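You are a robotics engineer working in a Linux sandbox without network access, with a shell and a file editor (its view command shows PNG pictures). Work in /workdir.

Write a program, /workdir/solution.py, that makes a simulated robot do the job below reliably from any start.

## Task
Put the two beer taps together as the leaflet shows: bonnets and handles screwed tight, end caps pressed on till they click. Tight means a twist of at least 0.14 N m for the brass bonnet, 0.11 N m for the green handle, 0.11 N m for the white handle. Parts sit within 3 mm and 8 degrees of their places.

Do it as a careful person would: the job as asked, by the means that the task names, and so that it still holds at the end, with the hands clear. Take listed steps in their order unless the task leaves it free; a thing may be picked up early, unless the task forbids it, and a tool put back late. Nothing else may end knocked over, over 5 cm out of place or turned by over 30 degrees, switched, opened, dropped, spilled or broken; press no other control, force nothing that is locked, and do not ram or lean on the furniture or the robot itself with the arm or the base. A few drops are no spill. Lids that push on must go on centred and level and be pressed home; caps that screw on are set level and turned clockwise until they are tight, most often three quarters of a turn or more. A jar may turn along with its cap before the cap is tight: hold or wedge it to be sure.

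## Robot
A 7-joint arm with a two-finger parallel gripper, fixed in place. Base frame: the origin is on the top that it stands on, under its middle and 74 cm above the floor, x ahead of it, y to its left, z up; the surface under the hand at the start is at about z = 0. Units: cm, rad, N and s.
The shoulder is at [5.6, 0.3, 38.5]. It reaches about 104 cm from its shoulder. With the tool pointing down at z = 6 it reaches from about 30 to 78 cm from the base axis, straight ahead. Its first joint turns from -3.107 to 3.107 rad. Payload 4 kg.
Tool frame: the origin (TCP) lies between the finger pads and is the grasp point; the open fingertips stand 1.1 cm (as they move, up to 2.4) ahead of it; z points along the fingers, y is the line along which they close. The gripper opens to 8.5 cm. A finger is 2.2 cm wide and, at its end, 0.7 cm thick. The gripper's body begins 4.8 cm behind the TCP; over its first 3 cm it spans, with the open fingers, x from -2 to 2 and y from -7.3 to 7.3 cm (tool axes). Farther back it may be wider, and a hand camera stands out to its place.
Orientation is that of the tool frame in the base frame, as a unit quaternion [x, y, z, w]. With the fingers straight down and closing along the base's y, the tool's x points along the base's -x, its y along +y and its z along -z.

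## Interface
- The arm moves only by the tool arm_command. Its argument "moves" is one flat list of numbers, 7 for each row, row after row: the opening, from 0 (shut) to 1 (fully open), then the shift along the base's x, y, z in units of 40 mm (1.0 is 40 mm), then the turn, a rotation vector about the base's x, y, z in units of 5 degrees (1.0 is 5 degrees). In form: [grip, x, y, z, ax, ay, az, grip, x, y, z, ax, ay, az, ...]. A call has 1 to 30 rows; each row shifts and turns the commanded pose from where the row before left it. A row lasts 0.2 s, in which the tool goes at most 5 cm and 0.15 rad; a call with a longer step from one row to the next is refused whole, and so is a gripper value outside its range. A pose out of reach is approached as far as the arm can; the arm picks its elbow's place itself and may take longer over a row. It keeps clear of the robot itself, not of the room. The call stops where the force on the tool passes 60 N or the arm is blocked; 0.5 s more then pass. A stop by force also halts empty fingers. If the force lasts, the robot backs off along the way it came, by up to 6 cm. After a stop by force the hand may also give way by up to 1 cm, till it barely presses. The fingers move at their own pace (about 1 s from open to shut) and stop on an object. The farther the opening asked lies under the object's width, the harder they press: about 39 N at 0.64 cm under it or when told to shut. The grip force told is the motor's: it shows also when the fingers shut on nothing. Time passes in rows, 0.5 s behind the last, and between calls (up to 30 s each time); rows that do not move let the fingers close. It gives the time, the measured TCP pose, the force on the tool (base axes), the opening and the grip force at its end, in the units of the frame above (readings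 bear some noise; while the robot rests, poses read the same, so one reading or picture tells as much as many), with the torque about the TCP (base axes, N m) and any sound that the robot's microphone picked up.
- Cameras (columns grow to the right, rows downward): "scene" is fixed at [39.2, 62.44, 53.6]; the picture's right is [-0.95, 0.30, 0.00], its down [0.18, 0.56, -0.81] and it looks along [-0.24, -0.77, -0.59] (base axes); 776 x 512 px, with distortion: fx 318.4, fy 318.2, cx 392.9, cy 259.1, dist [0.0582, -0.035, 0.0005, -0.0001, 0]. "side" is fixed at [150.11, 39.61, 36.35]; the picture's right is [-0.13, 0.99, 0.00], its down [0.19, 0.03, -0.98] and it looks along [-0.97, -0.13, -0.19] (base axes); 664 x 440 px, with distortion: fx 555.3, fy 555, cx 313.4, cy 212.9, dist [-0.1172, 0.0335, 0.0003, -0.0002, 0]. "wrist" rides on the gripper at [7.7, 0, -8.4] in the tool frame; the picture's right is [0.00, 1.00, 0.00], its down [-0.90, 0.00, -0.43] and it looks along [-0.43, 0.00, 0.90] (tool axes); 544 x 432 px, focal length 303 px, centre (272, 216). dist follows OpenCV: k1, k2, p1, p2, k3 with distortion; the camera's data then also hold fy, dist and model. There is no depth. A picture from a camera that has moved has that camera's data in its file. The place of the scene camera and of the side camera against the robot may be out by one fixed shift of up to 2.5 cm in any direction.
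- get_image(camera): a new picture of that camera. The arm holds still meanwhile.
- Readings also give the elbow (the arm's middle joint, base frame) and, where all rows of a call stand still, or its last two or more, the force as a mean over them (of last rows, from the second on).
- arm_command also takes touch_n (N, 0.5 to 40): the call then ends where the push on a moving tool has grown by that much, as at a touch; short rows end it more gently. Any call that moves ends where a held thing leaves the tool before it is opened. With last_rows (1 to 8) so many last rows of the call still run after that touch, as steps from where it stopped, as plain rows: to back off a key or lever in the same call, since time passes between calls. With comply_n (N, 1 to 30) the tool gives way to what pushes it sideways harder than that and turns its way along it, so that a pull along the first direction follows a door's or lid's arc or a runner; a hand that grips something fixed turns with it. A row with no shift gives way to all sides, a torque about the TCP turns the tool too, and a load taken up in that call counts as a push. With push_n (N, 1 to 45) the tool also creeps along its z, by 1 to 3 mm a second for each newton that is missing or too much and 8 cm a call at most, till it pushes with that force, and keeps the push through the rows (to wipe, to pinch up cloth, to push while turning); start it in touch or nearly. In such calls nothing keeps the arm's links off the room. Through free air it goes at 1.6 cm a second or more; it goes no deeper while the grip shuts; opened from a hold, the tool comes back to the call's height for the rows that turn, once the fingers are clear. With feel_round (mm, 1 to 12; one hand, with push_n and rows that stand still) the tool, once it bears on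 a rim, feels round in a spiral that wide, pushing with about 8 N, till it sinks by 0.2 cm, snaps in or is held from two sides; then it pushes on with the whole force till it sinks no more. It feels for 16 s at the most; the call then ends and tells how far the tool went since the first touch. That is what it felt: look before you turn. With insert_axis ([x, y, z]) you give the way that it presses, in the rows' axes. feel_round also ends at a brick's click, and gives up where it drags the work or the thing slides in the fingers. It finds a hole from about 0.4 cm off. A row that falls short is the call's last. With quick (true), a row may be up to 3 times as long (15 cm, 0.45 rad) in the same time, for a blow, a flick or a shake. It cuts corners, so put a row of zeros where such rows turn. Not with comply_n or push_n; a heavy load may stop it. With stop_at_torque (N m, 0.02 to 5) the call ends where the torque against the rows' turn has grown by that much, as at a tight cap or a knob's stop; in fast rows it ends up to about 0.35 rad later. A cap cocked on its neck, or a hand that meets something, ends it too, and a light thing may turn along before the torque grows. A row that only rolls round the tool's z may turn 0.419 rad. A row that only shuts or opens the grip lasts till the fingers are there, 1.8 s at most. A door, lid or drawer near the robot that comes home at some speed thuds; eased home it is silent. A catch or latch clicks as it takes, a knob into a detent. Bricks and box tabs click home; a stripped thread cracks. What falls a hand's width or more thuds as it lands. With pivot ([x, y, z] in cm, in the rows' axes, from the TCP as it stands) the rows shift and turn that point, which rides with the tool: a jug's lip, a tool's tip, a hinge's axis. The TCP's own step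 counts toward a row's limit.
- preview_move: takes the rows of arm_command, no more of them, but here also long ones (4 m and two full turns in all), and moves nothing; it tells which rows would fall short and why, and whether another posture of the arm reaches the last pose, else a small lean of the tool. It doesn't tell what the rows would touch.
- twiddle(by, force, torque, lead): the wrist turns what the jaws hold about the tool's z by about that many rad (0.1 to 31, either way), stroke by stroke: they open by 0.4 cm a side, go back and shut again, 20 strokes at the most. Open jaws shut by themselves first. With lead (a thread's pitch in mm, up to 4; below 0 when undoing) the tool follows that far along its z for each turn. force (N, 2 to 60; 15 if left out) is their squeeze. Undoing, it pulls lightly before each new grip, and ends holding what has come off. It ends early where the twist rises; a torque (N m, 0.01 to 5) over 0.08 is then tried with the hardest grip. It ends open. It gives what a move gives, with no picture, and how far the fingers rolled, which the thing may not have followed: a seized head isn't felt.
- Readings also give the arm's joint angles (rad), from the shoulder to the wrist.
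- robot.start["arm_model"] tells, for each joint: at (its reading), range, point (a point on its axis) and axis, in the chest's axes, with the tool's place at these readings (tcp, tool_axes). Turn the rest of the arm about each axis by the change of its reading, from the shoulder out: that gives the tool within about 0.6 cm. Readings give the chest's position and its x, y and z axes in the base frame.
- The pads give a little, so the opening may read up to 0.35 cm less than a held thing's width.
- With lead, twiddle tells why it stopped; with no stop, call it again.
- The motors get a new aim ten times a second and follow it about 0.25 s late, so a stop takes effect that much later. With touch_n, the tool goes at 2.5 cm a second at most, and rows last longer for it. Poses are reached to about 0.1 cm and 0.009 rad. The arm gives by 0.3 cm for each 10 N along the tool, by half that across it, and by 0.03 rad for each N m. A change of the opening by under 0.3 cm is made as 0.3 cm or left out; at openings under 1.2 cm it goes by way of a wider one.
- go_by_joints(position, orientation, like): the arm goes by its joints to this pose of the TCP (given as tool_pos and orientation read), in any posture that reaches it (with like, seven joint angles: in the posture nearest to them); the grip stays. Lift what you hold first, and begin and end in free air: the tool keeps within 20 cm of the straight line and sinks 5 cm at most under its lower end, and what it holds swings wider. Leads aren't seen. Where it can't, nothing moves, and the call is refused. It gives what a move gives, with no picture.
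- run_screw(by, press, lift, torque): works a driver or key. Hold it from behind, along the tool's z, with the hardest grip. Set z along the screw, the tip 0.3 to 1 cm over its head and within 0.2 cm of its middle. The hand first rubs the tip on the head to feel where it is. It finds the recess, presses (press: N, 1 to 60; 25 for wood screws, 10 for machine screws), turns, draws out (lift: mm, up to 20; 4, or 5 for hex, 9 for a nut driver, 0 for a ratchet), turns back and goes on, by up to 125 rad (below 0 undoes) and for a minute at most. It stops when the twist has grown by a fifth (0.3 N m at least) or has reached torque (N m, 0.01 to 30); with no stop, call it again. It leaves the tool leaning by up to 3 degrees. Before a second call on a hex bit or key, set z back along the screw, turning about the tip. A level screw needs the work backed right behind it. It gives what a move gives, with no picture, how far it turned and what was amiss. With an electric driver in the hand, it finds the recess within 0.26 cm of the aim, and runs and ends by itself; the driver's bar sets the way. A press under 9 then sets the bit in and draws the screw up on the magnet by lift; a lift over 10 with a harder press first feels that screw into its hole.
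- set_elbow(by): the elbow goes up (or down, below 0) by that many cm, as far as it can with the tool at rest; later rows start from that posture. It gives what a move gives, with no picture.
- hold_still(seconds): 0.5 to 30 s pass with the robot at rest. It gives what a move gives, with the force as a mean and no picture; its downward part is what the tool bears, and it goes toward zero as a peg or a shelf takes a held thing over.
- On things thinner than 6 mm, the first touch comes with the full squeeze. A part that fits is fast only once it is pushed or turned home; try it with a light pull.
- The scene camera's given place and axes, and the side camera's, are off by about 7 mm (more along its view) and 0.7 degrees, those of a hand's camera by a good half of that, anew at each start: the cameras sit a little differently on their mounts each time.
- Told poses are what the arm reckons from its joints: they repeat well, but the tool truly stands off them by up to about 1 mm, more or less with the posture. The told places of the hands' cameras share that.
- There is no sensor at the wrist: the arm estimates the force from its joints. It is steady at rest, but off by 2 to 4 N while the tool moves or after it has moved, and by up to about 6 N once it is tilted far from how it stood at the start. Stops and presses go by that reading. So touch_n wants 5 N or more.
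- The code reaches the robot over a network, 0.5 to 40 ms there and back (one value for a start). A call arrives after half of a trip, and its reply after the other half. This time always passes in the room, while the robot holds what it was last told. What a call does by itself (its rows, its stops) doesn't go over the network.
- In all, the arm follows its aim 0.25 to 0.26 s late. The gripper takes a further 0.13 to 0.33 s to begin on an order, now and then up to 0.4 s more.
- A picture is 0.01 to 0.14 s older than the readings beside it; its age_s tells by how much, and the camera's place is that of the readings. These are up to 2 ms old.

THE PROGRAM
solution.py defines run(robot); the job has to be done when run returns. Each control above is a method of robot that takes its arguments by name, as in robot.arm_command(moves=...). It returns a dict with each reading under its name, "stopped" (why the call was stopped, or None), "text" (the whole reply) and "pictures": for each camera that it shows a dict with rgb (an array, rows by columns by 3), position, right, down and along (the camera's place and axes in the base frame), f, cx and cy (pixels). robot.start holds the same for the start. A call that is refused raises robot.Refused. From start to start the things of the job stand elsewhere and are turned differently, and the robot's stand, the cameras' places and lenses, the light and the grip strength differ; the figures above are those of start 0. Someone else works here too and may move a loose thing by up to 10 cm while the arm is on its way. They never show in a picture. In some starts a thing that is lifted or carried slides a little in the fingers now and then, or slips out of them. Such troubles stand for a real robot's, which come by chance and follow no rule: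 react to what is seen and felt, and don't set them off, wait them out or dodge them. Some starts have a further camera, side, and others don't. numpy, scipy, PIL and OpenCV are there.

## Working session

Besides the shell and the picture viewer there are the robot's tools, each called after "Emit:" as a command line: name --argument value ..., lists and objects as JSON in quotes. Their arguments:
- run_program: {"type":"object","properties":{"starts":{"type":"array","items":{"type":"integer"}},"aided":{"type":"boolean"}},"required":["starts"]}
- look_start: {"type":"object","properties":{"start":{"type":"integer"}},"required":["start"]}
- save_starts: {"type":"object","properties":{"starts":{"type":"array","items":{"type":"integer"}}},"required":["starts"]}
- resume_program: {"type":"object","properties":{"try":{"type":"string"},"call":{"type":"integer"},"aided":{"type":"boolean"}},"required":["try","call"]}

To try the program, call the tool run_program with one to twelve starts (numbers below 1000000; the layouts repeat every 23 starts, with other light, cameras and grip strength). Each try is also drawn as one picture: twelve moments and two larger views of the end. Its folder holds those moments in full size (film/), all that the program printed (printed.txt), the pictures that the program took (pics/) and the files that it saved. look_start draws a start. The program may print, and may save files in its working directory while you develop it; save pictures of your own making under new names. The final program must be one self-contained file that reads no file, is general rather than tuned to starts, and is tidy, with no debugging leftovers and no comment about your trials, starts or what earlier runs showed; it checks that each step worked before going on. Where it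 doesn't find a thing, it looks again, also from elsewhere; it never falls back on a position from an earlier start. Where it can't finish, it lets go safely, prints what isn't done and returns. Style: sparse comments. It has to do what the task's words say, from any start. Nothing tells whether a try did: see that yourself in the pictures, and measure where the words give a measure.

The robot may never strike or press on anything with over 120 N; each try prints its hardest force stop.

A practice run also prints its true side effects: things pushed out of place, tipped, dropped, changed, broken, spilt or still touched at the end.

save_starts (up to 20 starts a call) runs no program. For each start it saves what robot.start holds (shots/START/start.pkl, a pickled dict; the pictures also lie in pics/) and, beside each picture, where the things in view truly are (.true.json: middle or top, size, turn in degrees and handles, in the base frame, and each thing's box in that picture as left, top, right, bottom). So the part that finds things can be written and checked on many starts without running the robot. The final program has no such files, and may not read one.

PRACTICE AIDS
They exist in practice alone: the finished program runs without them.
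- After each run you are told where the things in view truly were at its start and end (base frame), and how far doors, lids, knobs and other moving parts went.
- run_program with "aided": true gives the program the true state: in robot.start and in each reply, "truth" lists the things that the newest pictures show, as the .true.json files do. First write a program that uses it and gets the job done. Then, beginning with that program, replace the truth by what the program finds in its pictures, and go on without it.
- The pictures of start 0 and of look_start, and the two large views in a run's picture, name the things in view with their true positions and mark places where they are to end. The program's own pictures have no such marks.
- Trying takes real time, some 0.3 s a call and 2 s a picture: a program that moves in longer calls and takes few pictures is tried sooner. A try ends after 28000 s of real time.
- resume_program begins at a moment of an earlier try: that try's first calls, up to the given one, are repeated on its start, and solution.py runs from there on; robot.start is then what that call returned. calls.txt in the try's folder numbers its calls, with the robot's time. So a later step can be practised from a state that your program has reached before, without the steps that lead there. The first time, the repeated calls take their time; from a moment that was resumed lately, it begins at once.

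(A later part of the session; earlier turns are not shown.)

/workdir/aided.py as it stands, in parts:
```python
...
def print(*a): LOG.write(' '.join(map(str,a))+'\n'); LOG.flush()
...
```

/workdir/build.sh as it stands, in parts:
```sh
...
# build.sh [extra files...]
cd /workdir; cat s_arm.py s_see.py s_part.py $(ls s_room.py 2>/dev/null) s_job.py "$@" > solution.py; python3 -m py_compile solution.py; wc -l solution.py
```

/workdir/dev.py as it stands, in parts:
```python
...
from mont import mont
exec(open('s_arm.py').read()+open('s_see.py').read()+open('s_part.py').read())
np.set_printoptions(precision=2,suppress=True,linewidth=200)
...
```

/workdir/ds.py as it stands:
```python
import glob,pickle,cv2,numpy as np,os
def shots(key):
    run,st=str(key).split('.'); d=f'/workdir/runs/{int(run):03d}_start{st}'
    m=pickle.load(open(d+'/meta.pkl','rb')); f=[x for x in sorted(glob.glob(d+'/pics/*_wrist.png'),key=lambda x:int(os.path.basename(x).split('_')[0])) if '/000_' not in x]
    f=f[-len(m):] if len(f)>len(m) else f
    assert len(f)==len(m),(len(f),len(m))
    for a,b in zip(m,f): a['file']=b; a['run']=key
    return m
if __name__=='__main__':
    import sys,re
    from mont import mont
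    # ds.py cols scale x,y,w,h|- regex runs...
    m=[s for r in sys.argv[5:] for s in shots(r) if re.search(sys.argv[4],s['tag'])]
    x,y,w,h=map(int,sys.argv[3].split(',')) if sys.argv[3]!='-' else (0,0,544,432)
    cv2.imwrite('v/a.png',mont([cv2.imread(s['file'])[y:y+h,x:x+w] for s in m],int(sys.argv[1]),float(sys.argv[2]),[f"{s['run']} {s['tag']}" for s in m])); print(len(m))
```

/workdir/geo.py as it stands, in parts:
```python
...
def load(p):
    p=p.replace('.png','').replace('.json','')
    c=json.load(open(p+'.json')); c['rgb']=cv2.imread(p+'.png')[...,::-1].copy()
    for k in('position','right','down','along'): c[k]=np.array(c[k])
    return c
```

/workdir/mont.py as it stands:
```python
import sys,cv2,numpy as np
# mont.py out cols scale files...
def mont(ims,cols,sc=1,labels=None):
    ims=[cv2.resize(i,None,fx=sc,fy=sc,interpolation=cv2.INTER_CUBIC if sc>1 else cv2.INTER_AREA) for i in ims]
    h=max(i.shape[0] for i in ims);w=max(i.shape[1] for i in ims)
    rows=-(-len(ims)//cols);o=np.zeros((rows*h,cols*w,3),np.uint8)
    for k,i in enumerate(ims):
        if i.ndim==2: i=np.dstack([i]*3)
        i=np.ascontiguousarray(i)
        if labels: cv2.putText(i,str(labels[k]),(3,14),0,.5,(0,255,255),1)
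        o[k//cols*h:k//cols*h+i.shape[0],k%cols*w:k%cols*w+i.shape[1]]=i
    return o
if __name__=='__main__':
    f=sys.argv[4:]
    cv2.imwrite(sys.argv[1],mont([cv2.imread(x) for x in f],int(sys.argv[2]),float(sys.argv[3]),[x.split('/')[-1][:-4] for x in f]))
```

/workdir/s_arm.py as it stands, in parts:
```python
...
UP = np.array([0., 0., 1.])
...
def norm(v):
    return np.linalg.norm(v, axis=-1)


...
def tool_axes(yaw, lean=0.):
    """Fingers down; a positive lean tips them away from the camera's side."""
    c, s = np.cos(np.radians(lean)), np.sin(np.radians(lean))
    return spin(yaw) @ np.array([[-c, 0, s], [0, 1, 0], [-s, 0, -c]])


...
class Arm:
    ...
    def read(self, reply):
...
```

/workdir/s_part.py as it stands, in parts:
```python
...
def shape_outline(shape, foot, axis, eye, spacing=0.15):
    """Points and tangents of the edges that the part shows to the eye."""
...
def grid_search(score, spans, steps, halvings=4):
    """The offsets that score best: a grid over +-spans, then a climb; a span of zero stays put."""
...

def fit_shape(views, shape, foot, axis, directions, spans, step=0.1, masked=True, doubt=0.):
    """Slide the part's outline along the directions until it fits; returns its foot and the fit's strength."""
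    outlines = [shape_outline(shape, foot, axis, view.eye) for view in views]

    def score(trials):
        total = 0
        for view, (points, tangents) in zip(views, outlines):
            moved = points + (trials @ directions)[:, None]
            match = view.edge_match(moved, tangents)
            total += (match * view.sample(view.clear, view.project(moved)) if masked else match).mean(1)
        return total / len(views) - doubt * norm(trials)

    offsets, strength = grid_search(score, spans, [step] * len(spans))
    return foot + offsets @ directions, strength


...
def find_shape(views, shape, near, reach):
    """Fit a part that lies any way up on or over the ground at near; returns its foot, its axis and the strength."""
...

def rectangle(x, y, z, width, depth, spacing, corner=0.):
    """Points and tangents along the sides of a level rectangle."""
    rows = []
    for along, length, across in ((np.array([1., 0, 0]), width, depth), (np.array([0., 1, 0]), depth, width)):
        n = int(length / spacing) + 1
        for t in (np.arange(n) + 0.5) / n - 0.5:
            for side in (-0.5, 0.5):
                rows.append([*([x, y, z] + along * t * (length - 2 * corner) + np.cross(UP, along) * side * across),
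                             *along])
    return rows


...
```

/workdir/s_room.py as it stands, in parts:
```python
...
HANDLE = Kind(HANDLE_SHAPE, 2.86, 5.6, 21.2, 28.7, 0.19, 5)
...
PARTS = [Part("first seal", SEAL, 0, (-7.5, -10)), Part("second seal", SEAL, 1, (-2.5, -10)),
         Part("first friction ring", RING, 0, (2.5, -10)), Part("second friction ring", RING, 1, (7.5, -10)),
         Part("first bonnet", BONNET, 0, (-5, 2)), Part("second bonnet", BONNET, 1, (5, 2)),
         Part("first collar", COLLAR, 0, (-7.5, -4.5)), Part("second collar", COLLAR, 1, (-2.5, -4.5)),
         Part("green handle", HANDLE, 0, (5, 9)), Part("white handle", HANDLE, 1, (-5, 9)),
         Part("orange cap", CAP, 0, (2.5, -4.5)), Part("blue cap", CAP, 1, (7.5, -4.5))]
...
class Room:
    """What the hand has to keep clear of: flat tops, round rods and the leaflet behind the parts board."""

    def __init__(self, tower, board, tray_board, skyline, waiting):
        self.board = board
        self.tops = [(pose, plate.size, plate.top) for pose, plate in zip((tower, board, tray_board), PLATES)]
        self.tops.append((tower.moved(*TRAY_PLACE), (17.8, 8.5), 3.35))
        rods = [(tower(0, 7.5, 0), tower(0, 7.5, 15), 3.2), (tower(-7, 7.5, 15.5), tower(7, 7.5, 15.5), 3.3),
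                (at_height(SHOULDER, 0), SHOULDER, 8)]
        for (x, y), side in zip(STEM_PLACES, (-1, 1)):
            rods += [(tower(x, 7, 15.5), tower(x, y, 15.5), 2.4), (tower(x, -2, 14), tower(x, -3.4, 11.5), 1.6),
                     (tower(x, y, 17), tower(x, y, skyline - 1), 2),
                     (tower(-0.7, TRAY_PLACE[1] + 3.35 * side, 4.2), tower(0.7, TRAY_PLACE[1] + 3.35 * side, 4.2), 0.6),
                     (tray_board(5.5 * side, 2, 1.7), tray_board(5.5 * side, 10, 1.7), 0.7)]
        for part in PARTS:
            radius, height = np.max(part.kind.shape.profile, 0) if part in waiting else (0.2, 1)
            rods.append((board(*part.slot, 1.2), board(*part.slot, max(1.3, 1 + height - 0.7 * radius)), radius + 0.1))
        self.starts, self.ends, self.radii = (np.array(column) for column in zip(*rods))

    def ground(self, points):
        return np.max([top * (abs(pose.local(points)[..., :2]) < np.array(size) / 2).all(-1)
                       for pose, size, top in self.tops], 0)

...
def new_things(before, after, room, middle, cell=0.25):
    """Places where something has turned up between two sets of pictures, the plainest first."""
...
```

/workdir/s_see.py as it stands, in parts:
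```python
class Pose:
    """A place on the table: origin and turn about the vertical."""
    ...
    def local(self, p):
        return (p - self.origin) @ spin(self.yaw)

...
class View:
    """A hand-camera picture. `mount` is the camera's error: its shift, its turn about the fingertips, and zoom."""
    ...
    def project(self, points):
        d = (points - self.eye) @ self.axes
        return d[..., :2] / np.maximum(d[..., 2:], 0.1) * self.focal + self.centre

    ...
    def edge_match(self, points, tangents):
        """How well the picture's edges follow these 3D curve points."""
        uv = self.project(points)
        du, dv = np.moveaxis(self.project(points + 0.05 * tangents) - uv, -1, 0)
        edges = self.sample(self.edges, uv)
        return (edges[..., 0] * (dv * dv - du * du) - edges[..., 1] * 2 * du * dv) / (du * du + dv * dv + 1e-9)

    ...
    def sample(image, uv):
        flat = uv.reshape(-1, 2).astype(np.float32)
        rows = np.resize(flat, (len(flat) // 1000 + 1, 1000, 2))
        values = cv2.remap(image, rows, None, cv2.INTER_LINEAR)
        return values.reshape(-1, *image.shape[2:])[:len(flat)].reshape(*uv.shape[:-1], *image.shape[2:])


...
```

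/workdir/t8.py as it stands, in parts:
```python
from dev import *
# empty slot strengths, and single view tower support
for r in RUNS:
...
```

Emit:
run_program --starts '[2,3,4,6]' --aided true

```text
start 2: the program ran to its end; ended at 813 s after 506 calls; force stops 0; side effects: none; picture: runs/033_start2/film.png
truly, at the start (base frame, cm): tap tower middle [49.2, 12.6, 11.2], turned 46.0 degrees; drip pan middle [32.5, -16.7, 2.1], turned 34.0 degrees; drip grid middle [25.6, -6.3, 3.1], turned 34.0 degrees; rubber seal middle [67.5, 18.0, 1.4], turned 45.0 degrees; friction ring middle [74.6, 25.1, 1.4], turned 45.0 degrees; steel collar middle [63.6, 21.9, 1.7], turned 45.0 degrees; rubber seal middle [71.1, 21.6, 1.4], turned 45.0 degrees; friction ring middle [78.1, 28.6, 1.4], turned 45.0 degrees; steel collar middle [67.2, 25.5, 1.7], turned 45.0 degrees; brass bonnet middle [60.8, 28.3, 2.4], turned 45.0 degrees; green handle middle [62.9, 40.3, 5.1], turned 45.0 degrees; orange end cap middle [70.7, 29.0, 1.9], turned 45.0 degrees; brass bonnet middle [67.9, 35.4, 2.4], turned 45.0 degrees; white handle middle [55.9, 33.2, 5.1], turned 45.0 degrees; blue end cap middle [74.2, 32.5, 1.9], turned 45.0 degrees; left curtain middle [14.2, 59.9, 43.4], slid to 64.46 (shut 0.0, open 80.6)
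truly, at the end (base frame, cm): tap tower middle [49.2, 12.6, 11.2], turned 46.0 degrees; drip pan middle [53.3, 8.5, 2.3], turned 47.0 degrees; drip grid middle [53.3, 8.5, 3.8], turned 47.0 degrees; rubber seal middle [56.0, 20.3, 1.6], turned 69.0 degrees; friction ring middle [47.4, 10.8, 1.6], turned 88.0 degrees; steel collar middle [61.8, 24.2, 1.7], turned 70.0 degrees; rubber seal middle [61.0, 19.5, 0.9], turned -95.0 degrees; friction ring middle [73.7, 28.7, 1.4], turned 55.0 degrees; steel collar middle [48.5, 19.4, 2.1], turned 41.0 degrees; brass bonnet middle [66.2, 30.4, 2.4], turned 72.0 degrees; green handle middle [68.8, 57.3, 1.4], turned 113.0 degrees; orange end cap middle [72.0, 30.5, 1.9], turned 47.0 degrees; brass bonnet middle [58.9, 21.3, 1.9], turned 60.0 degrees; white handle middle [57.6, 30.2, 5.1], turned 38.0 degrees; blue end cap middle [51.9, 27.5, 0.9], turned -16.0 degrees; tap leaflet middle [54.0, 58.4, 13.3], turned 45.0 degrees
truly, parts that move: left curtain slides from 0 (shut) to 806 (open) mm: 644.6 at the start, 644.6 to 644.6 on the way, 644.6 at the end

start 3: the program ran to its end; ended at 811 s after 497 calls; force stops 0; side effects: none; picture: runs/033_start3/film.png
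truly, at the start (base frame, cm): tap tower middle [46.2, 9.6, 11.2], turned 41.0 degrees; drip pan middle [34.6, -15.4, 2.1], turned 40.0 degrees; drip grid middle [26.5, -5.8, 3.1], turned 40.0 degrees; rubber seal middle [67.1, 18.6, 1.4], turned 46.0 degrees; friction ring middle [74.1, 25.7, 1.4], turned 46.0 degrees; steel collar middle [63.2, 22.4, 1.7], turned 46.0 degrees; rubber seal middle [70.6, 22.1, 1.4], turned 46.0 degrees; friction ring middle [77.6, 29.3, 1.4], turned 46.0 degrees; steel collar middle [66.7, 26.0, 1.7], turned 46.0 degrees; brass bonnet middle [60.3, 28.8, 2.4], turned 46.0 degrees; green handle middle [62.3, 40.8, 5.1], turned 46.0 degrees; orange end cap middle [70.2, 29.6, 1.9], turned 46.0 degrees; brass bonnet middle [67.3, 35.9, 2.4], turned 46.0 degrees; white handle middle [55.3, 33.7, 5.1], turned 46.0 degrees; blue end cap middle [73.7, 33.1, 1.9], turned 46.0 degrees; drip tray board middle [30.4, -10.4, 1.1], turned 40.0 degrees
truly, at the end (base frame, cm):

start 4: the program ran to its end; ended at 821 s after 487 calls; force stops 0; side effects: none; picture: runs/033_start4/film.png
truly, at the start (base frame, cm): tap tower middle [48.9, 14.2, 11.2], turned 48.0 degrees; drip pan middle [34.8, -13.4, 2.1], turned 38.0 degrees; drip grid middle [27.1, -3.6, 3.1], turned 38.0 degrees; rubber seal middle [67.5, 18.0, 1.4], turned 45.0 degrees; friction ring middle [74.6, 25.1, 1.4], turned 45.0 degrees; steel collar middle [63.6, 21.9, 1.7], turned 45.0 degrees; rubber seal middle [71.1, 21.6, 1.4], turned 45.0 degrees; friction ring middle [78.1, 28.6, 1.4], turned 45.0 degrees; steel collar middle [67.2, 25.5, 1.7], turned 45.0 degrees; brass bonnet middle [60.8, 28.3, 2.4], turned 45.0 degrees; green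 handle middle [62.9, 40.3, 5.1], turned 45.0 degrees; orange end cap middle [70.7, 29.0, 1.9], turned 45.0 degrees; brass bonnet middle [67.9, 35.4, 2.4], turned 45.0 degrees; white handle middle [55.9, 33.2, 5.1], turned 45.0 degrees; blue end cap middle [74.2, 32.5, 1.9], turned 45.0 degrees; tap parts board middle [65.8, 30.4, 1.1], turned 45.0 degrees
truly, at the end (base frame, cm): tap tower middle [48.9, 14.2, 11.2], turned 48.0 degrees; drip pan middle [53.3, 10.3, 2.3], turned 48.0 degrees; drip grid middle [53.3, 10.3, 3.8], turned 48.0 degrees; rubber seal middle [49.9, 14.7, 1.6], turned 84.0 degrees; friction ring middle [47.4, 14.4, 1.6], turned 98.0 degrees; steel collar middle [61.0, 28.7, 1.7], turned 64.0 degrees; rubber seal middle [67.8, 22.8, 1.4], turned 52.0 degrees; friction ring middle [59.4, 21.2, 0.9], turned 153.0 degrees; steel collar middle [67.3, 25.4, 1.7], turned 45.0 degrees; brass bonnet middle [24.8, 16.6, 2.9], turned -130.0 degrees; green handle middle [58.3, 42.5, 1.9], turned 39.0 degrees; orange end cap middle [55.2, 25.2, 1.8], turned 127.0 degrees; brass bonnet middle [64.1, 31.7, 2.4], turned 41.0 degrees; white handle middle [62.8, 25.3, 2.4], turned -86.0 degrees; blue end cap middle [68.0, 31.6, 1.9], turned 47.0 degrees; tap parts board middle [65.8, 30.4, 1.1], turned 45.0 degrees

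start 6: the program ran to its end; ended at 838 s after 517 calls; force stops 0; side effects: none; picture: runs/033_start6/film.png
truly, at the start (base frame, cm): tap tower middle [51.4, 8.3, 11.2], turned 36.0 degrees; drip pan middle [32.3, -16.3, 2.1], turned 46.0 degrees; drip grid middle [23.3, -7.6, 3.1], turned 46.0 degrees; rubber seal middle [67.5, 18.0, 1.4], turned 45.0 degrees; friction ring middle [74.6, 25.1, 1.4], turned 45.0 degrees; steel collar middle [63.6, 21.9, 1.7], turned 45.0 degrees; rubber seal middle [71.1, 21.6, 1.4], turned 45.0 degrees; friction ring middle [78.1, 28.6, 1.4], turned 45.0 degrees; steel collar middle [67.2, 25.5, 1.7], turned 45.0 degrees; brass bonnet middle [60.8, 28.3, 2.4], turned 45.0 degrees; green handle middle [62.9, 40.3, 5.1], turned 45.0 degrees; orange end cap middle [70.7, 29.0, 1.9], turned 45.0 degrees; brass bonnet middle [67.9, 35.4, 2.4], turned 45.0 degrees; white handle middle [55.9, 33.2, 5.1], turned 45.0 degrees; blue end cap middle [74.2, 32.5, 1.9], turned 45.0 degrees; drip tray board middle [27.6, -11.8, 1.1], turned 46.0 degrees
truly, at the end (base frame, cm): tap tower middle [51.4, 8.3, 11.2], turned 36.0 degrees; drip pan middle [54.9, 3.6, 2.3], turned 36.0 degrees; drip grid middle [54.7, 3.7, 3.8], turned 36.0 degrees; rubber seal middle [66.1, 18.1, 1.4], turned 49.0 degrees; friction ring middle [72.4, 19.8, 1.4], turned -78.0 degrees; steel collar middle [65.2, 14.9, 0.9], turned -71.0 degrees; rubber seal middle [71.3, 22.7, 1.7], turned 73.0 degrees; friction ring middle [73.1, 23.9, 1.9], turned 130.0 degrees; steel collar middle [63.4, 15.0, 0.9], turned 20.0 degrees; brass bonnet middle [60.6, 28.0, 2.4], turned 50.0 degrees; green handle middle [63.6, 51.8, 1.4], turned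 113.0 degrees; orange end cap middle [62.2, 17.2, 0.9], turned -95.0 degrees; brass bonnet middle [67.8, 34.0, 2.4], turned 42.0 degrees; white handle middle [66.8, 21.8, 2.3], turned -67.0 degrees; blue end cap middle [57.3, 14.5, 2.1], turned 22.0 degrees; tap parts board middle [65.7, 30.4, 1.1], turned 45.0 degrees
```

```bash
cd /workdir && for s in 2 3 4 6; do echo start $s; grep -h "DROP\|LANDED\|LOST\|TROUBLE\|no pick\|take_posture" runs/033_start$s/log.txt | sed 's/  */ /g' | awk '/^DROP/{d=$0;next}{print substr($0,1,80) " | " d; d=""}'; done
```

```text
start 2
take_posture -> None  | 
LANDED first seal [10.4 0.34 1.6 ] 0 69.0 | DROP at [10.43 -0.14 27.15] f 1.33
 take_posture -> None TRUE [56.1, 20.3, 1.6] y69.0 t0 rel [ 0.21 -36.1 37.9 ] j[ | DROP at [10.27 -0.35 27.09] f 1.68
LANDED second seal [13.13 -3.68 0.9 ] 90 -95.0 | 
LANDED first friction ring [-2.48 0.09 1.6 ] 0 88.0 | DROP at [-3.97 -0.45 27.29] f 1.96
 take_posture -> None TRUE [47.4, 10.8, 1.6] y88.0 t0 rel [ -4.68 -24.3 37.87] j | 
 take_posture -> None TRUE [47.4, 10.8, 1.6] y88.0 t0 rel [ -4.88 -24.12 37.89]  | DROP at [28.94 -7.54 12.04] f 0.19
LANDED second friction ring [28.62 -6.61 1.4 ] 0 55.0 | 
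LANDED first bonnet [18.75 0.56 2.4 ] 0 64.0 | DROP at [19.42 0.07 26.94] f 0.96
LANDED second bonnet [13.12 -1.21 1.9 ] 63 73.0 | DROP at [11.07 -0.19 27.89] f 1.64
LANDED first collar [17.22 -1.17 1.7 ] 0 70.0 | DROP at [17.48 -1.64 19.47] f 0.59
LANDED second collar [4.5 5.23 2.1 ] 90 41.0 | DROP at [13.96 -0.21 27.19] f 1.46
LANDED green handle [45.95 16.66 1.4 ] 84 113.0 | DROP at [25.14 3.92 23.87] f 0.58
LANDED white handle [18.6 6.08 5.1 ] 0 38.0 | DROP at [19.52 6.44 19.07] f 0.32
LANDED orange cap [28.82 -4.07 1.9 ] 0 47.0 | DROP at [26.04 -3.75 11.44] f 0.12
LANDED blue cap [12.72 8.35 0.9 ] 180 -16.0 | DROP at [ 8.03 -0.35 34.4 ] f 1.82
start 3
take_posture -> None  | 
LANDED first seal [24.01 -2.57 1.4 ] 180 -163.0 | DROP at [21.67 -1.1 24.11] f 0.84
LANDED second seal [25.68 6.7 1.4 ] 0 127.0 | DROP at [ 5.53 -0.42 26.97] f 1.96
LANDED first friction ring [24.08 -0.65 1.4 ] 180 -126.0 | DROP at [20.51 -0. 26.96] f 1.05
LANDED second friction ring [ 8.54 -0.41 1.6 ] 0 75.0 | DROP at [ 8.73 -0.36 27.09] f 1.78
 take_posture -> None TRUE [52.8, 15.0, 1.6] y75.0 t0 rel [ -0.88 -30.1 37.76] j | 
LANDED first bonnet [23.74 9.04 2.4 ] 90 43.0 | DROP at [22.04 0.46 26.05] f 0.91
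LANDED second bonnet [15.96 2.81 1.4 ] 90 46.0 | DROP at [16.03 -0.17 27.71] f 1.35
LANDED first collar [21.73 0.46 1.7 ] 0 52.0 | DROP at [21.21 -0.4 21.95] f 0.72
TROUBLE the fingers could not get round the second collar | 
LANDED green handle [13.02 4.3 1.4 ] 85 21.0 | DROP at [ 9. -0.25 31.74] f 1.48
LANDED white handle [ 21.71 -12.09 1.8 ] 96 -136.0 | DROP at [ 9.93 -0.36 31.68] f 1.71
LANDED orange cap [27.01 -4.91 1.9 ] 180 111.0 | DROP at [22.56 -0.05 32.46] f 0.94
LOST blue cap [] | DROP at [14.7 -0.29 33.99] f 1.43
start 4
take_posture -> None  | 
LANDED first seal [ 1.06 -0.36 1.6 ] 0 84.0 | DROP at [-0.69 -0.37 27.08] f 1.81
LANDED second seal [19.08 -8.07 1.4 ] 0 52.0 | DROP at [20.32 -8.5 13.35] f 0.27
LANDED first friction ring [-0.84 1.29 1.6 ] 180 98.0 | DROP at [ 0.87 -0.33 27.1 ] f 1.78
LANDED second friction ring [12.25 -3.05 0.9 ] 90 153.0 | DROP at [16.4 -0.22 27.22] f 1.32
 TROUBLE the arm was stopped on its way (out of reach) | 
 take_posture -> None TRUE [60.8, 28.3, 2.4] y45.0 t0 rel [ 1.94 -45.18 37.19] j | 
LANDED first bonnet [-14.37 19.53 2.9 ] 171 -130.0 | DROP at [ 4.7 -0.36 27.98] f 1.58
LANDED second bonnet [23.19 0.5 2.4 ] 0 41.0 | DROP at [23.44 0.15 23.59] f 0.77
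LANDED first collar [18.96 0.86 1.7 ] 0 64.0 | DROP at [17.94 0. 26.78] f 0.98
TROUBLE the fingers could not get round the second collar | 
LANDED green handle [27.31 12.05 2. ] 100 39.0 | DROP at [26.25 4.5 19.98] f 0.36
LANDED white handle [17.28 -2.95 2.4 ] 85 -82.0 | DROP at [18.71 4.5 20.59] f 0.41
LANDED orange cap [12.4 2.75 1.8 ] 156 127.0 | DROP at [13.31 -0.11 33.96] f 1.32
 take_posture -> None TRUE [74.3, 32.5, 1.9] y45.0 t0 rel [ 13.14 -53.75 44.69]  | 
LANDED blue cap [25.73 -2.46 1.9 ] 0 47.0 | DROP at [24.49 -1.96 26.01] f 0.69
start 6
take_posture -> None  | 
LANDED first seal [17.72 -0.65 1.4 ] 0 54.0 | DROP at [18.93 -0.85 17.06] f 0.47
LANDED second seal [24.05 0.07 1.7 ] 26 53.0 | DROP at [23.35 -0.61 13. ] f 0.25
LANDED first friction ring [20.58 -1.49 1.4 ] 180 -92.0 | DROP at [23.3 0.06 23.02] f 0.78
LANDED second friction ring [26.8 -0.07 1.9 ] 90 130.0 | DROP at [24.57 0.14 22.89] f 0.76
TROUBLE the arm was stopped on its way (stopped in row 1: the held thing left th | 
LANDED second bonnet [28.5 11.3 2.4] 0 43.0 | DROP at [28.65 11.3 10.52] f 0.08
LANDED first collar [14.75 -0.84 0.9 ] 90 -97.0 | DROP at [11.24 -0.17 27.04] f 1.29
LANDED second collar [13.56 -1.46 0.9 ] 90 21.0 | DROP at [12.05 -0.28 27.03] f 1.59
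LANDED green handle [35.5 28.09 1.4 ] 84 113.0 | DROP at [27.23 16.42 15.74] f 0.15
LANDED white handle [20.46 1.93 2.3 ] 85 -67.0 | DROP at [12.62 -0.22 31.68] f 1.43
 take_posture -> None TRUE [66.8, 21.8, 2.3] y-67.0 t85 rel [ 9.44 -41.2 37.26]  | 
LANDED orange cap [14.25 1.37 0.9 ] 180 171.0 | DROP at [16.52 -0.08 34.11] f 1.20
LANDED blue cap [8.49 1.6 2.1 ] 180 22.0 | DROP at [13.97 -0.16 34.34] f 1.47
```

```bash
cd /workdir && cat > t13.py <<'E'
import pickle,sys,time,numpy as np,cv2
from ds import shots
from mont import mont
exec(open('s_arm.py').read()+open('s_see.py').read()+open('s_part.py').read()+open('s_room.py').read())
np.set_printoptions(precision=2,suppress=True,linewidth=200)
def view(s):
    c=dict(s['cam']); c['rgb']=cv2.imread(s['file'])[...,::-1]; v=View(c,s['mount'],s['pos'],s['axes'],s['gap']); v.s=s; return v
def overlay(v,P,c3,half=40,sc=2.4,txt=''):
    uv=v.project(P); c=v.project(c3).round().astype(int)
    o=cv2.resize(cv2.getRectSubPix(cv2.imread(v.s['file']),(2*half+1,)*2,(float(c[0]),float(c[1]))),(160,160),interpolation=cv2.INTER_CUBIC); sc=160/(2*half+1)
    for p in ((uv-c+half+.5)*sc-.5)[::2]: o[int(np.clip(p[1],0,159)),int(np.clip(p[0],0,159))]=(0,0,255)
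    cv2.putText(o,txt,(2,12),0,.4,(0,255,255)); return o
def cases(runs):
    for r in runs:
        m=shots(r); run,st=r.split('.')
        L=pickle.load(open(f'runs/{int(run):03d}_start{st}/landed.pkl','rb'))
        sw=[s for s in m if 'sweep' in s['tag']]
        for t in L:
            part=PARTS[t['part']]
            after=[s for s in sw if s['tag'].endswith(part.name)]
            i=[k for k,s in enumerate(sw) if s is after[0]][0]
            before=sw[i-6:i]; close=[s for s in m if s['tag']=='close '+part.name]
            s=after[0]; P={k:Pose(*v) for k,v in s['poses'].items()}
            room=Room(P['tower'],P['board'],P['tray_board'],s['skyline'],[p for p in PARTS if p.name not in s['done'] and p is not part])
            yield dict(run=r,t=t,part=part,before=before,after=after,close=close,room=room,P=P,first=sw[:6])
RUNS=['33.2','33.3','33.4','33.6']
if __name__=='__main__':
    for c in cases(RUNS):
        t=c['t']
        if len(c['after'])!=6: print('skip'); continue
        pl=new_things([view(s) for s in c['before']],[view(s) for s in c['after']],c['room'],c['P']['tower'](8,0,0))
        print(c['run'],c['part'].name[:14].ljust(14),c['P']['tower'].local(t['centre'])[:2].round(0),t['tilt'],len(c['close']),' '.join('%.1f/%.3f'%(norm((p-t['centre'])[:2]),s) for p,s in pl))
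E
python3 t13.py
```

```text
33.2 first seal     [10.  0.] 0 3 0.3/0.438 2.2/0.073 1.9/0.046 11.6/0.046 17.0/0.041
33.2 second seal    [13. -4.] 90 3 0.1/0.499 2.1/0.050 10.2/0.049 1.9/0.041 2.0/0.040
33.2 first friction [-2.  0.] 0 3 0.2/0.395 1.8/0.139 2.1/0.054 2.0/0.053 8.8/0.043
33.2 second frictio [29. -7.] 0 3 0.1/0.480 2.1/0.090 1.9/0.065 22.9/0.046 25.6/0.044
33.2 first bonnet   [19.  1.] 0 3 0.5/0.583 1.8/0.241 1.7/0.235 2.4/0.132 2.2/0.053
33.2 second bonnet  [13. -1.] 63 3 0.9/0.416 1.7/0.350 1.4/0.280 1.9/0.140 13.8/0.054
33.2 first collar   [17. -1.] 0 3 7.7/0.588 6.9/0.474 0.2/0.426 8.8/0.385 8.1/0.196
33.2 second collar  [5. 5.] 90 3 0.7/0.231 1.4/0.092 9.7/0.053 11.3/0.047 2.4/0.045
33.2 green handle   [46. 17.] 84 2 3.6/0.053 46.1/0.050 4.4/0.044 58.0/0.043 56.0/0.041
33.2 white handle   [19.  6.] 0 3 2.2/0.489 1.2/0.449 0.9/0.370 3.0/0.246 2.1/0.216
33.2 orange cap     [29. -4.] 0 3 0.7/0.567 1.7/0.221 2.2/0.162 1.3/0.111 2.7/0.066
33.2 blue cap       [13.  8.] 180 3 0.6/0.504 1.6/0.241 1.7/0.201 2.6/0.121 2.3/0.070
33.3 first seal     [24. -3.] 180 3 0.3/0.559 2.2/0.108 20.4/0.105 24.3/0.078 25.6/0.076
33.3 second seal    [26.  7.] 0 3 0.4/0.498 1.7/0.120 24.3/0.082 1.8/0.062 29.3/0.061
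33.3 first friction [24. -1.] 180 3 0.3/0.435 2.2/0.115 23.5/0.074 21.1/0.056 20.3/0.050
33.3 second frictio [ 9. -0.] 0 3 0.3/0.465 1.8/0.080 11.2/0.050 1.8/0.041 6.3/0.037
33.3 first bonnet   [24.  9.] 90 3 0.7/0.589 1.5/0.445 2.2/0.386 1.6/0.312 2.7/0.204
33.3 second bonnet  [16.  3.] 90 3 0.9/0.570 1.2/0.467 1.6/0.320 2.4/0.297 2.9/0.150
33.3 first collar   [22.  0.] 0 3 0.5/0.533 1.7/0.154 18.0/0.082 21.0/0.078 19.6/0.050
33.3 green handle   [13.  4.] 85 3 4.2/0.358 2.7/0.176 2.1/0.164 2.8/0.122 2.6/0.098
33.3 white handle   [ 22. -12.] 96 3 2.2/0.566 0.2/0.526 3.4/0.519 2.0/0.380 1.9/0.354
33.3 orange cap     [27. -5.] 180 3 0.3/0.500 2.2/0.401 2.0/0.241 2.3/0.191 1.7/0.109
33.4 first seal     [ 1. -0.] 0 2 0.2/0.162 10.3/0.044 8.2/0.040 7.9/0.038 2.1/0.033
33.4 second seal    [19. -8.] 0 3 0.2/0.566 14.8/0.060 2.1/0.045 20.4/0.032 17.3/0.031
33.4 first friction [-1.  1.] 180 3 0.6/0.323 1.9/0.064 4.2/0.039 1.5/0.039 28.8/0.037
33.4 second frictio [12. -3.] 90 1 0.2/0.382 5.9/0.040 9.4/0.035 17.1/0.030 13.1/0.029
33.4 first bonnet   [-14.  20.] 171 3 1.6/0.543 0.6/0.538 2.0/0.382 1.7/0.270 3.3/0.237
33.4 second bonnet  [23.  1.] 0 3 0.2/0.599 2.2/0.311 1.9/0.292 2.1/0.236 2.1/0.140
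33.4 first collar   [19.  1.] 0 3 0.3/0.473 2.3/0.065 1.7/0.039 1.8/0.029 7.4/0.029
33.4 green handle   [27. 12.] 100 3 3.5/0.512 1.5/0.368 2.2/0.236 3.8/0.144 1.6/0.133
33.4 white handle   [17. -3.] 85 3 0.9/0.596 1.2/0.584 3.2/0.560 2.8/0.540 2.4/0.461
33.4 orange cap     [12.  3.] 156 3 0.2/0.295 2.1/0.220 4.7/0.176 6.8/0.140 1.9/0.138
33.4 blue cap       [26. -2.] 0 3 0.9/0.552 1.1/0.464 1.6/0.191 1.8/0.178 2.7/0.068
33.6 first seal     [18. -1.] 0 3 0.3/0.505 14.1/0.080 18.4/0.053 13.6/0.050 15.5/0.048
33.6 second seal    [24.  0.] 26 3 0.3/0.469 19.8/0.058 29.7/0.056 19.7/0.044 24.9/0.044
33.6 first friction [21. -1.] 180 3 0.2/0.417 17.5/0.072 2.3/0.052 19.8/0.037 17.5/0.037
33.6 second frictio [27. -0.] 90 3 0.0/0.409 21.0/0.048 27.8/0.047 21.6/0.037 31.3/0.036
33.6 second bonnet  [28. 11.] 0 3 1.0/0.231 10.8/0.163 2.0/0.106 10.2/0.064 30.0/0.062
33.6 first collar   [15. -1.] 90 3 0.2/0.363 11.1/0.085 14.8/0.069 12.7/0.061 16.6/0.046
33.6 second collar  [14. -1.] 90 3 0.4/0.377 2.0/0.185 1.9/0.062 10.6/0.055 8.6/0.050
33.6 green handle   [35. 28.] 84 3 46.4/0.073 45.8/0.054 3.7/0.050 52.3/0.038 45.8/0.036
33.6 white handle   [20.  2.] 85 3 1.3/0.597 0.8/0.589 3.0/0.559 2.6/0.446 5.2/0.431
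33.6 orange cap     [14.  1.] 180 3 4.1/0.351 1.2/0.326 1.1/0.293 3.1/0.102 13.1/0.073
33.6 blue cap       [8. 2.] 180 3 0.7/0.572 1.4/0.403 2.4/0.198 2.0/0.163 4.3/0.105
```

```bash
cd /workdir && cat > t14.py <<'E'
from t13 import *
import multiprocessing as mp
def work(c):
    t=c['t']; V=[view(s) for s in c['close']]; shape=c['part'].kind.shape
    t0=time.time()
    foot,axis,st=find_shape(V,shape,t['near'],1.4+0.2*shape.profile[-1][1])
    mid=foot+axis*shape.profile[-1][1]/2
    tilt=np.degrees(np.arccos(axis[2]))
    txt='%s %s e%.2f t%d/%d s%.2f'%(c['run'],c['part'].name[:14],norm(mid-t['centre']),tilt,t['tilt'],st)
    H=shape.profile[-1][1]
    ims=[overlay(v,shape_outline(shape,foot,axis,v.eye)[0],t['centre'],half=int((max(H,3)*0.9)*v.focal/norm(v.eye-t['centre']))) for v in V]
    ims+=[np.zeros((160,160,3),np.uint8)]*(3-len(ims))
    o=np.hstack(ims); cv2.putText(o,txt,(2,12),0,.45,(0,255,255))
    return txt+' %.0fs'%(time.time()-t0),o,norm(mid-t['centre'])
if __name__=='__main__':
    cv2.setNumThreads(1)
    C=[c for c in cases(RUNS) if len(c['close'])>1]
    with mp.Pool(2) as P: R=P.map(work,C)
    for r in R: print(r[0])
    R.sort(key=lambda r:-r[2])
    cv2.imwrite('v/a.png',np.vstack([np.hstack([r[1] for r in R[i:i+3]]) for i in range(0,18,3)]))
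E
OMP_NUM_THREADS=1 python3 t14.py
```

```text
/workdir/t14.py:8: RuntimeWarning: invalid value encountered in arccos
  tilt=np.degrees(np.arccos(axis[2]))
/workdir/t14.py:8: RuntimeWarning: invalid value encountered in arccos
  tilt=np.degrees(np.arccos(axis[2]))
multiprocessing.pool.RemoteTraceback: 
"""
Traceback (most recent call last):
  File "/workdir/t14.py", line 9, in work
    txt='%s %s e%.2f t%d/%d s%.2f'%(c['run'],c['part'].name[:14],norm(mid-t['centre']),tilt,t['tilt'],st)
        ~~~~~~~~~~~~~~~~~~~~~~~~~~^~~~~~~~~~~~~~~~~~~~~~~~~~~~~~~~~~~~~~~~~~~~~~~~~~~~~~~~~~~~~~~~~~~~~~~
ValueError: cannot convert float NaN to integer
"""

The above exception was the direct cause of the following exception:

Traceback (most recent call last):
  File "/workdir/t14.py", line 18, in <module>
    with mp.Pool(2) as P: R=P.map(work,C)
                            ~~~~~^^^^^^^^
ValueError: cannot convert float NaN to integer
```

View /workdir/v/a.png

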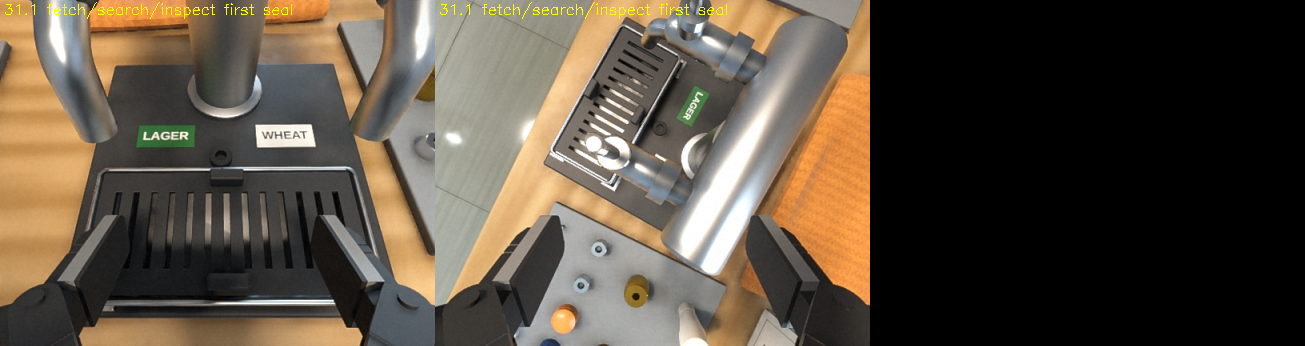

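```bash
cd /workdir && sed -i 's/np.arccos(axis\[2\])/np.arccos(np.clip(axis[2],-1,1))/' t14.py && OMP_NUM_THREADS=1 python3 t14.py
```

```text
33.2 first seal e0.07 t1/0 s1.48 6s
33.2 second seal e0.06 t88/90 s1.72 7s
33.2 first friction e0.09 t5/0 s2.56 7s
33.2 second frictio e0.08 t3/0 s2.03 7s
33.2 first bonnet e0.08 t0/0 s1.79 19s
33.2 second bonnet e0.11 t64/63 s1.49 17s
33.2 first collar e0.08 t1/0 s1.43 9s
33.2 second collar e0.27 t90/90 s1.20 9s
33.2 green handle e0.11 t84/84 s1.63 36s
33.2 white handle e0.05 t0/0 s1.27 53s
33.2 orange cap e0.14 t0/0 s1.91 10s
33.2 blue cap e0.56 t4/180 s1.56 10s
33.3 first seal e0.16 t4/180 s1.48 7s
33.3 second seal e0.18 t4/0 s1.43 7s
33.3 first friction e0.13 t178/180 s2.04 7s
33.3 second frictio e0.14 t8/0 s2.09 7s
33.3 first bonnet e0.21 t90/90 s1.43 18s
33.3 second bonnet e0.13 t90/90 s1.55 18s
33.3 first collar e0.08 t4/0 s1.37 9s
33.3 green handle e0.11 t84/85 s1.51 51s
33.3 white handle e0.22 t95/96 s1.19 52s
33.3 orange cap e0.64 t2/180 s1.64 9s
33.4 first seal e2.67 t81/0 s1.33 4s
33.4 second seal e0.17 t0/0 s1.76 6s
33.4 first friction e0.16 t3/180 s2.41 7s
33.4 first bonnet e0.06 t167/171 s1.38 18s
33.4 second bonnet e0.15 t1/0 s1.54 19s
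33.4 first collar e0.13 t0/0 s1.27 9s
33.4 green handle e0.18 t99/100 s1.25 53s
33.4 white handle e0.17 t85/85 s1.42 51s
33.4 orange cap e0.51 t23/156 s1.56 10s
33.4 blue cap e0.08 t0/0 s1.39 10s
33.6 first seal e0.13 t2/0 s1.78 6s
33.6 second seal e0.04 t25/26 s1.57 6s
33.6 first friction e0.13 t1/180 s1.76 6s
33.6 second frictio e0.08 t88/90 s1.37 6s
33.6 second bonnet e0.13 t2/0 s1.63 15s
33.6 first collar e0.09 t91/90 s1.05 8s
33.6 second collar e1.64 t88/90 s1.44 8s
33.6 green handle e0.21 t84/84 s1.39 53s
33.6 white handle e0.19 t94/85 s1.02 48s
33.6 orange cap e0.08 t178/180 s1.72 10s
33.6 blue cap e0.09 t180/180 s1.78 11s
```

View /workdir/v/a.png

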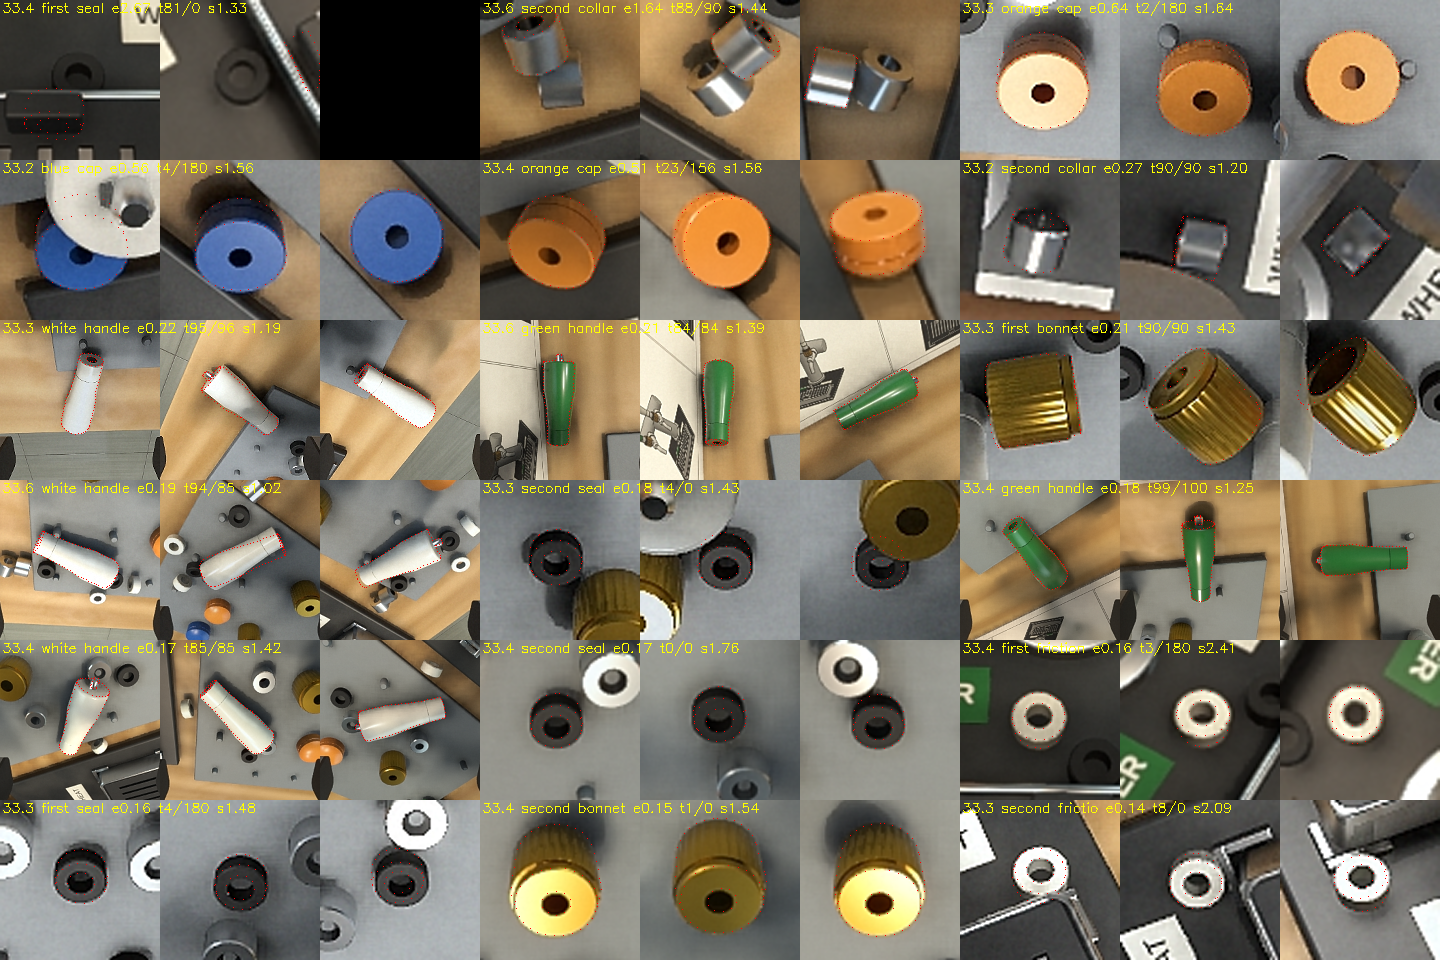

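```bash
cd /workdir && python3 - <<'E'
s=open('s_part.py').read()
old=s[s.index('def fit_shape('):s.index('def rectangle(')]
new='''def fit_shape(views, shape, foot, axis, directions, spans, step=0.1, masked=True, doubt=0., rate=np.mean):
    """Slide the part's outline along the directions until it fits; returns its foot and the fit's strength."""
    outlines = [shape_outline(shape, foot, axis, view.eye) for view in views]

    def score(trials):
        total = 0
        for view, (points, tangents) in zip(views, outlines):
            moved = points + (trials @ directions)[:, None]
            match = view.edge_match(moved, tangents)
            total += rate(match * view.sample(view.clear, view.project(moved)) if masked else match, 1)
        return total / len(views) - doubt * norm(trials)

    offsets, strength = grid_search(score, spans, [step] * len(spans))
    return foot + offsets @ directions, strength


def rest_height(shape, axis):
    """How high the part's foot lies over what the part rests on."""
    return max(radius * norm(axis[:2]) - z * axis[2] for radius, z in shape.profile)


def find_shape(views, shape, near):
    """Fit a part that lies any way up on or over the ground at near; returns its foot, its axis and the strength."""
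    radius, height = np.max(shape.profile, 0)
    reach = 0.8 + 0.25 * height

    def explained(match, axis):
        return (np.tanh(GAIN * match) - BIAS).sum(axis) / (45 * radius + 13 * height)

    def fit(axis, middle, spans, step):
        foot, strength = fit_shape(views, shape, middle - axis * height / 2, axis, np.eye(3), spans, step, rate=explained)
        return foot, axis, strength - FLOAT * max(0, abs(foot[2] - rest_height(shape, axis) - near[2]) - 0.2)

    axes = [-tool_axes(yaw, tilt)[:, 2] for tilt, step in ((0, 360), (35, 45), (90, 15), (145, 45), (180, 360))
            for yaw in range(0, 360, step)]
    fits = [fit(axis, near + UP * (rest_height(shape, axis) + axis[2] * height / 2), [reach, reach, 1.2], reach / 10 + 0.05)
            for axis in axes]
    results = []
    for best in sorted(fits, key=lambda fit: -fit[2])[:5]:
        for angle in (16, 8, 8, 4, 2):
            foot, axis, _ = best
            turns = Rotation.from_rotvec(angle * np.vstack([np.eye(3), -np.eye(3)]), degrees=True)
            best = max([best] + [fit(turned, foot + axis * height / 2, [0.2] * 3, 0.1) for turned in turns.apply(axis)],
                       key=lambda fit: fit[2])
        results.append(best)
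    return max(results, key=lambda fit: fit[2])


'''
s=s.replace(old,new)
open('s_part.py','w').write(s)
E
cat > t14.py <<'E'
import t13
from t13 import *
import multiprocessing as mp
def work(a):
    c,par,off=a
    t13.GAIN,t13.BIAS,t13.FLOAT=par
    t=c['t']; V=[view(s) for s in c['close']]; shape=c['part'].kind.shape
    t0=time.time(); near=t['near']+off; near[2]=c['room'].ground(near)
    foot,axis,st=find_shape(V,shape,near)
    mid=foot+axis*shape.profile[-1][1]/2
    tilt=np.degrees(np.arccos(np.clip(axis[2],-1,1)))
    dt=abs(tilt-t['tilt'])
    if shape.holes[0]==shape.holes[1]: dt=min(dt,abs(180-tilt-t['tilt']))
    txt='%s %s e%.2f t%d/%d s%.2f'%(c['run'],c['part'].name[:14],norm(mid-t['centre']),tilt,t['tilt'],st)
    H=shape.profile[-1][1]
    ims=[overlay(v,shape_outline(shape,foot,axis,v.eye)[0],t['centre'],half=int((max(H,3)*0.9)*v.focal/norm(v.eye-t['centre']))) for v in V]
    ims+=[np.zeros((160,160,3),np.uint8)]*(3-len(ims))
    o=np.hstack(ims); cv2.putText(o,txt,(2,12),0,.45,(0,255,255))
    return txt+' %.0fs'%(time.time()-t0),o,norm(mid-t['centre']),dt,st
if __name__=='__main__':
    cv2.setNumThreads(1)
    C=[c for c in cases(RUNS) if len(c['close'])>1 and (c['part'].kind is not HANDLE or 'H' in sys.argv)]
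    for par in eval(sys.argv[1]):
        with mp.Pool(2) as P: R=P.map(work,[(c,par,np.zeros(3)) for c in C])
        print(par,'strengths',np.sort([r[4] for r in R])[:8],'tilt err',np.sort([r[3] for r in R])[-8:].round())
        for r in R:
            if r[2]>0.3 or r[3]>9: print('  ',r[0])
        if 'N' in sys.argv:
            with mp.Pool(2) as P: N=P.map(work,[(c,par,np.array([0,-1,0])*(c['part'].kind.shape.profile[-1][1]*.6+4)) for c in C])
            print('  neg',[r[0] for r in sorted(N,key=lambda r:-r[4])[:6]])
E
OMP_NUM_THREADS=1 python3 t14.py "[(1,.3,.1),(1.5,.4,.15)]" N
```

```text
(1, 0.3, 0.1) strengths [0.51 0.54 0.54 0.56 0.59 0.6  0.64 0.65] tilt err [ 6.  8.  8.  8. 11. 16. 16. 16.]
   33.2 first friction e0.11 t15/0 s1.26 6s
   33.3 second frictio e0.19 t11/0 s1.11 5s
   33.4 first seal e0.06 t15/0 s0.51 4s
   33.4 first friction e0.27 t15/180 s1.27 5s
   33.6 second collar e1.64 t88/90 s0.78 5s
  neg ['33.3 first friction e2.93 t11/180 s0.73 6s', '33.4 first seal e5.24 t95/0 s0.51 4s', '33.6 second bonnet e5.78 t163/0 s0.30 10s', '33.6 first collar e5.94 t54/90 s0.27 5s', '33.4 first friction e4.64 t96/180 s0.26 6s', '33.2 second seal e5.76 t132/90 s0.23 5s']
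(1.5, 0.4, 0.15) strengths [0.47 0.48 0.51 0.52 0.52 0.56 0.6  0.6 ] tilt err [ 6.  8.  8. 10. 11. 13. 16. 16.]
   33.2 first seal e0.17 t9/0 s0.86 6s
   33.2 first friction e0.08 t12/0 s1.11 6s
   33.3 second frictio e0.19 t11/0 s1.00 6s
   33.4 first seal e0.06 t15/0 s0.48 4s
   33.4 first friction e0.28 t15/180 s1.13 6s
   33.6 second collar e1.65 t91/90 s0.73 6s
  neg ['33.3 first friction e2.92 t11/180 s0.69 6s', '33.4 first seal e5.50 t89/0 s0.36 4s', '33.6 second bonnet e5.98 t11/0 s0.25 10s', '33.6 first collar e5.97 t125/90 s0.17 6s', '33.4 first friction e5.55 t97/180 s0.15 7s', '33.2 second seal e5.89 t47/90 s0.13 6s']
```

```bash
cd /workdir && python3 - <<'E'
s=open('s_part.py').read()
s=s.replace("(np.tanh(GAIN * match) - BIAS)","(np.tanh(1.5 * match) - 0.4)")
s=s.replace("""        return foot, axis, strength - FLOAT * max(0, abs(foot[2] - rest_height(shape, axis) - near[2]) - 0.2)
""","""        afloat = max(0, abs(foot[2] - rest_height(shape, axis) - near[2]) - 0.2)
        return foot, axis, strength * (1 + GAIN * (abs(axis[2]) > 0.9999)) - 0.15 * afloat
""")
open('s_part.py','w').write(s)
E
OMP_NUM_THREADS=1 python3 t14.py "[(.1,0,0),(.18,0,0)]"; OMP_NUM_THREADS=1 python3 t14.py "[(.14,0,0)]" H
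```

```text
(0.1, 0, 0) strengths [0.46 0.48 0.51 0.52 0.52 0.57 0.61 0.61] tilt err [ 2.  2.  2.  2.  2.  4. 11. 16.]
   33.3 second frictio e0.20 t11/0 s1.00 6s
   33.4 first seal e0.07 t16/0 s0.48 4s
   33.6 second collar e1.65 t91/90 s0.73 5s
(0.18, 0, 0) strengths [0.5  0.51 0.51 0.52 0.52 0.61 0.61 0.61] tilt err [1. 2. 2. 2. 2. 2. 2. 4.]
   33.6 second collar e1.65 t91/90 s0.73 6s
(0.14, 0, 0) strengths [0.38 0.4  0.41 0.41 0.42 0.47 0.48 0.49] tilt err [2. 2. 2. 2. 2. 2. 2. 4.]
   33.6 second collar e1.65 t91/90 s0.73 6s
```

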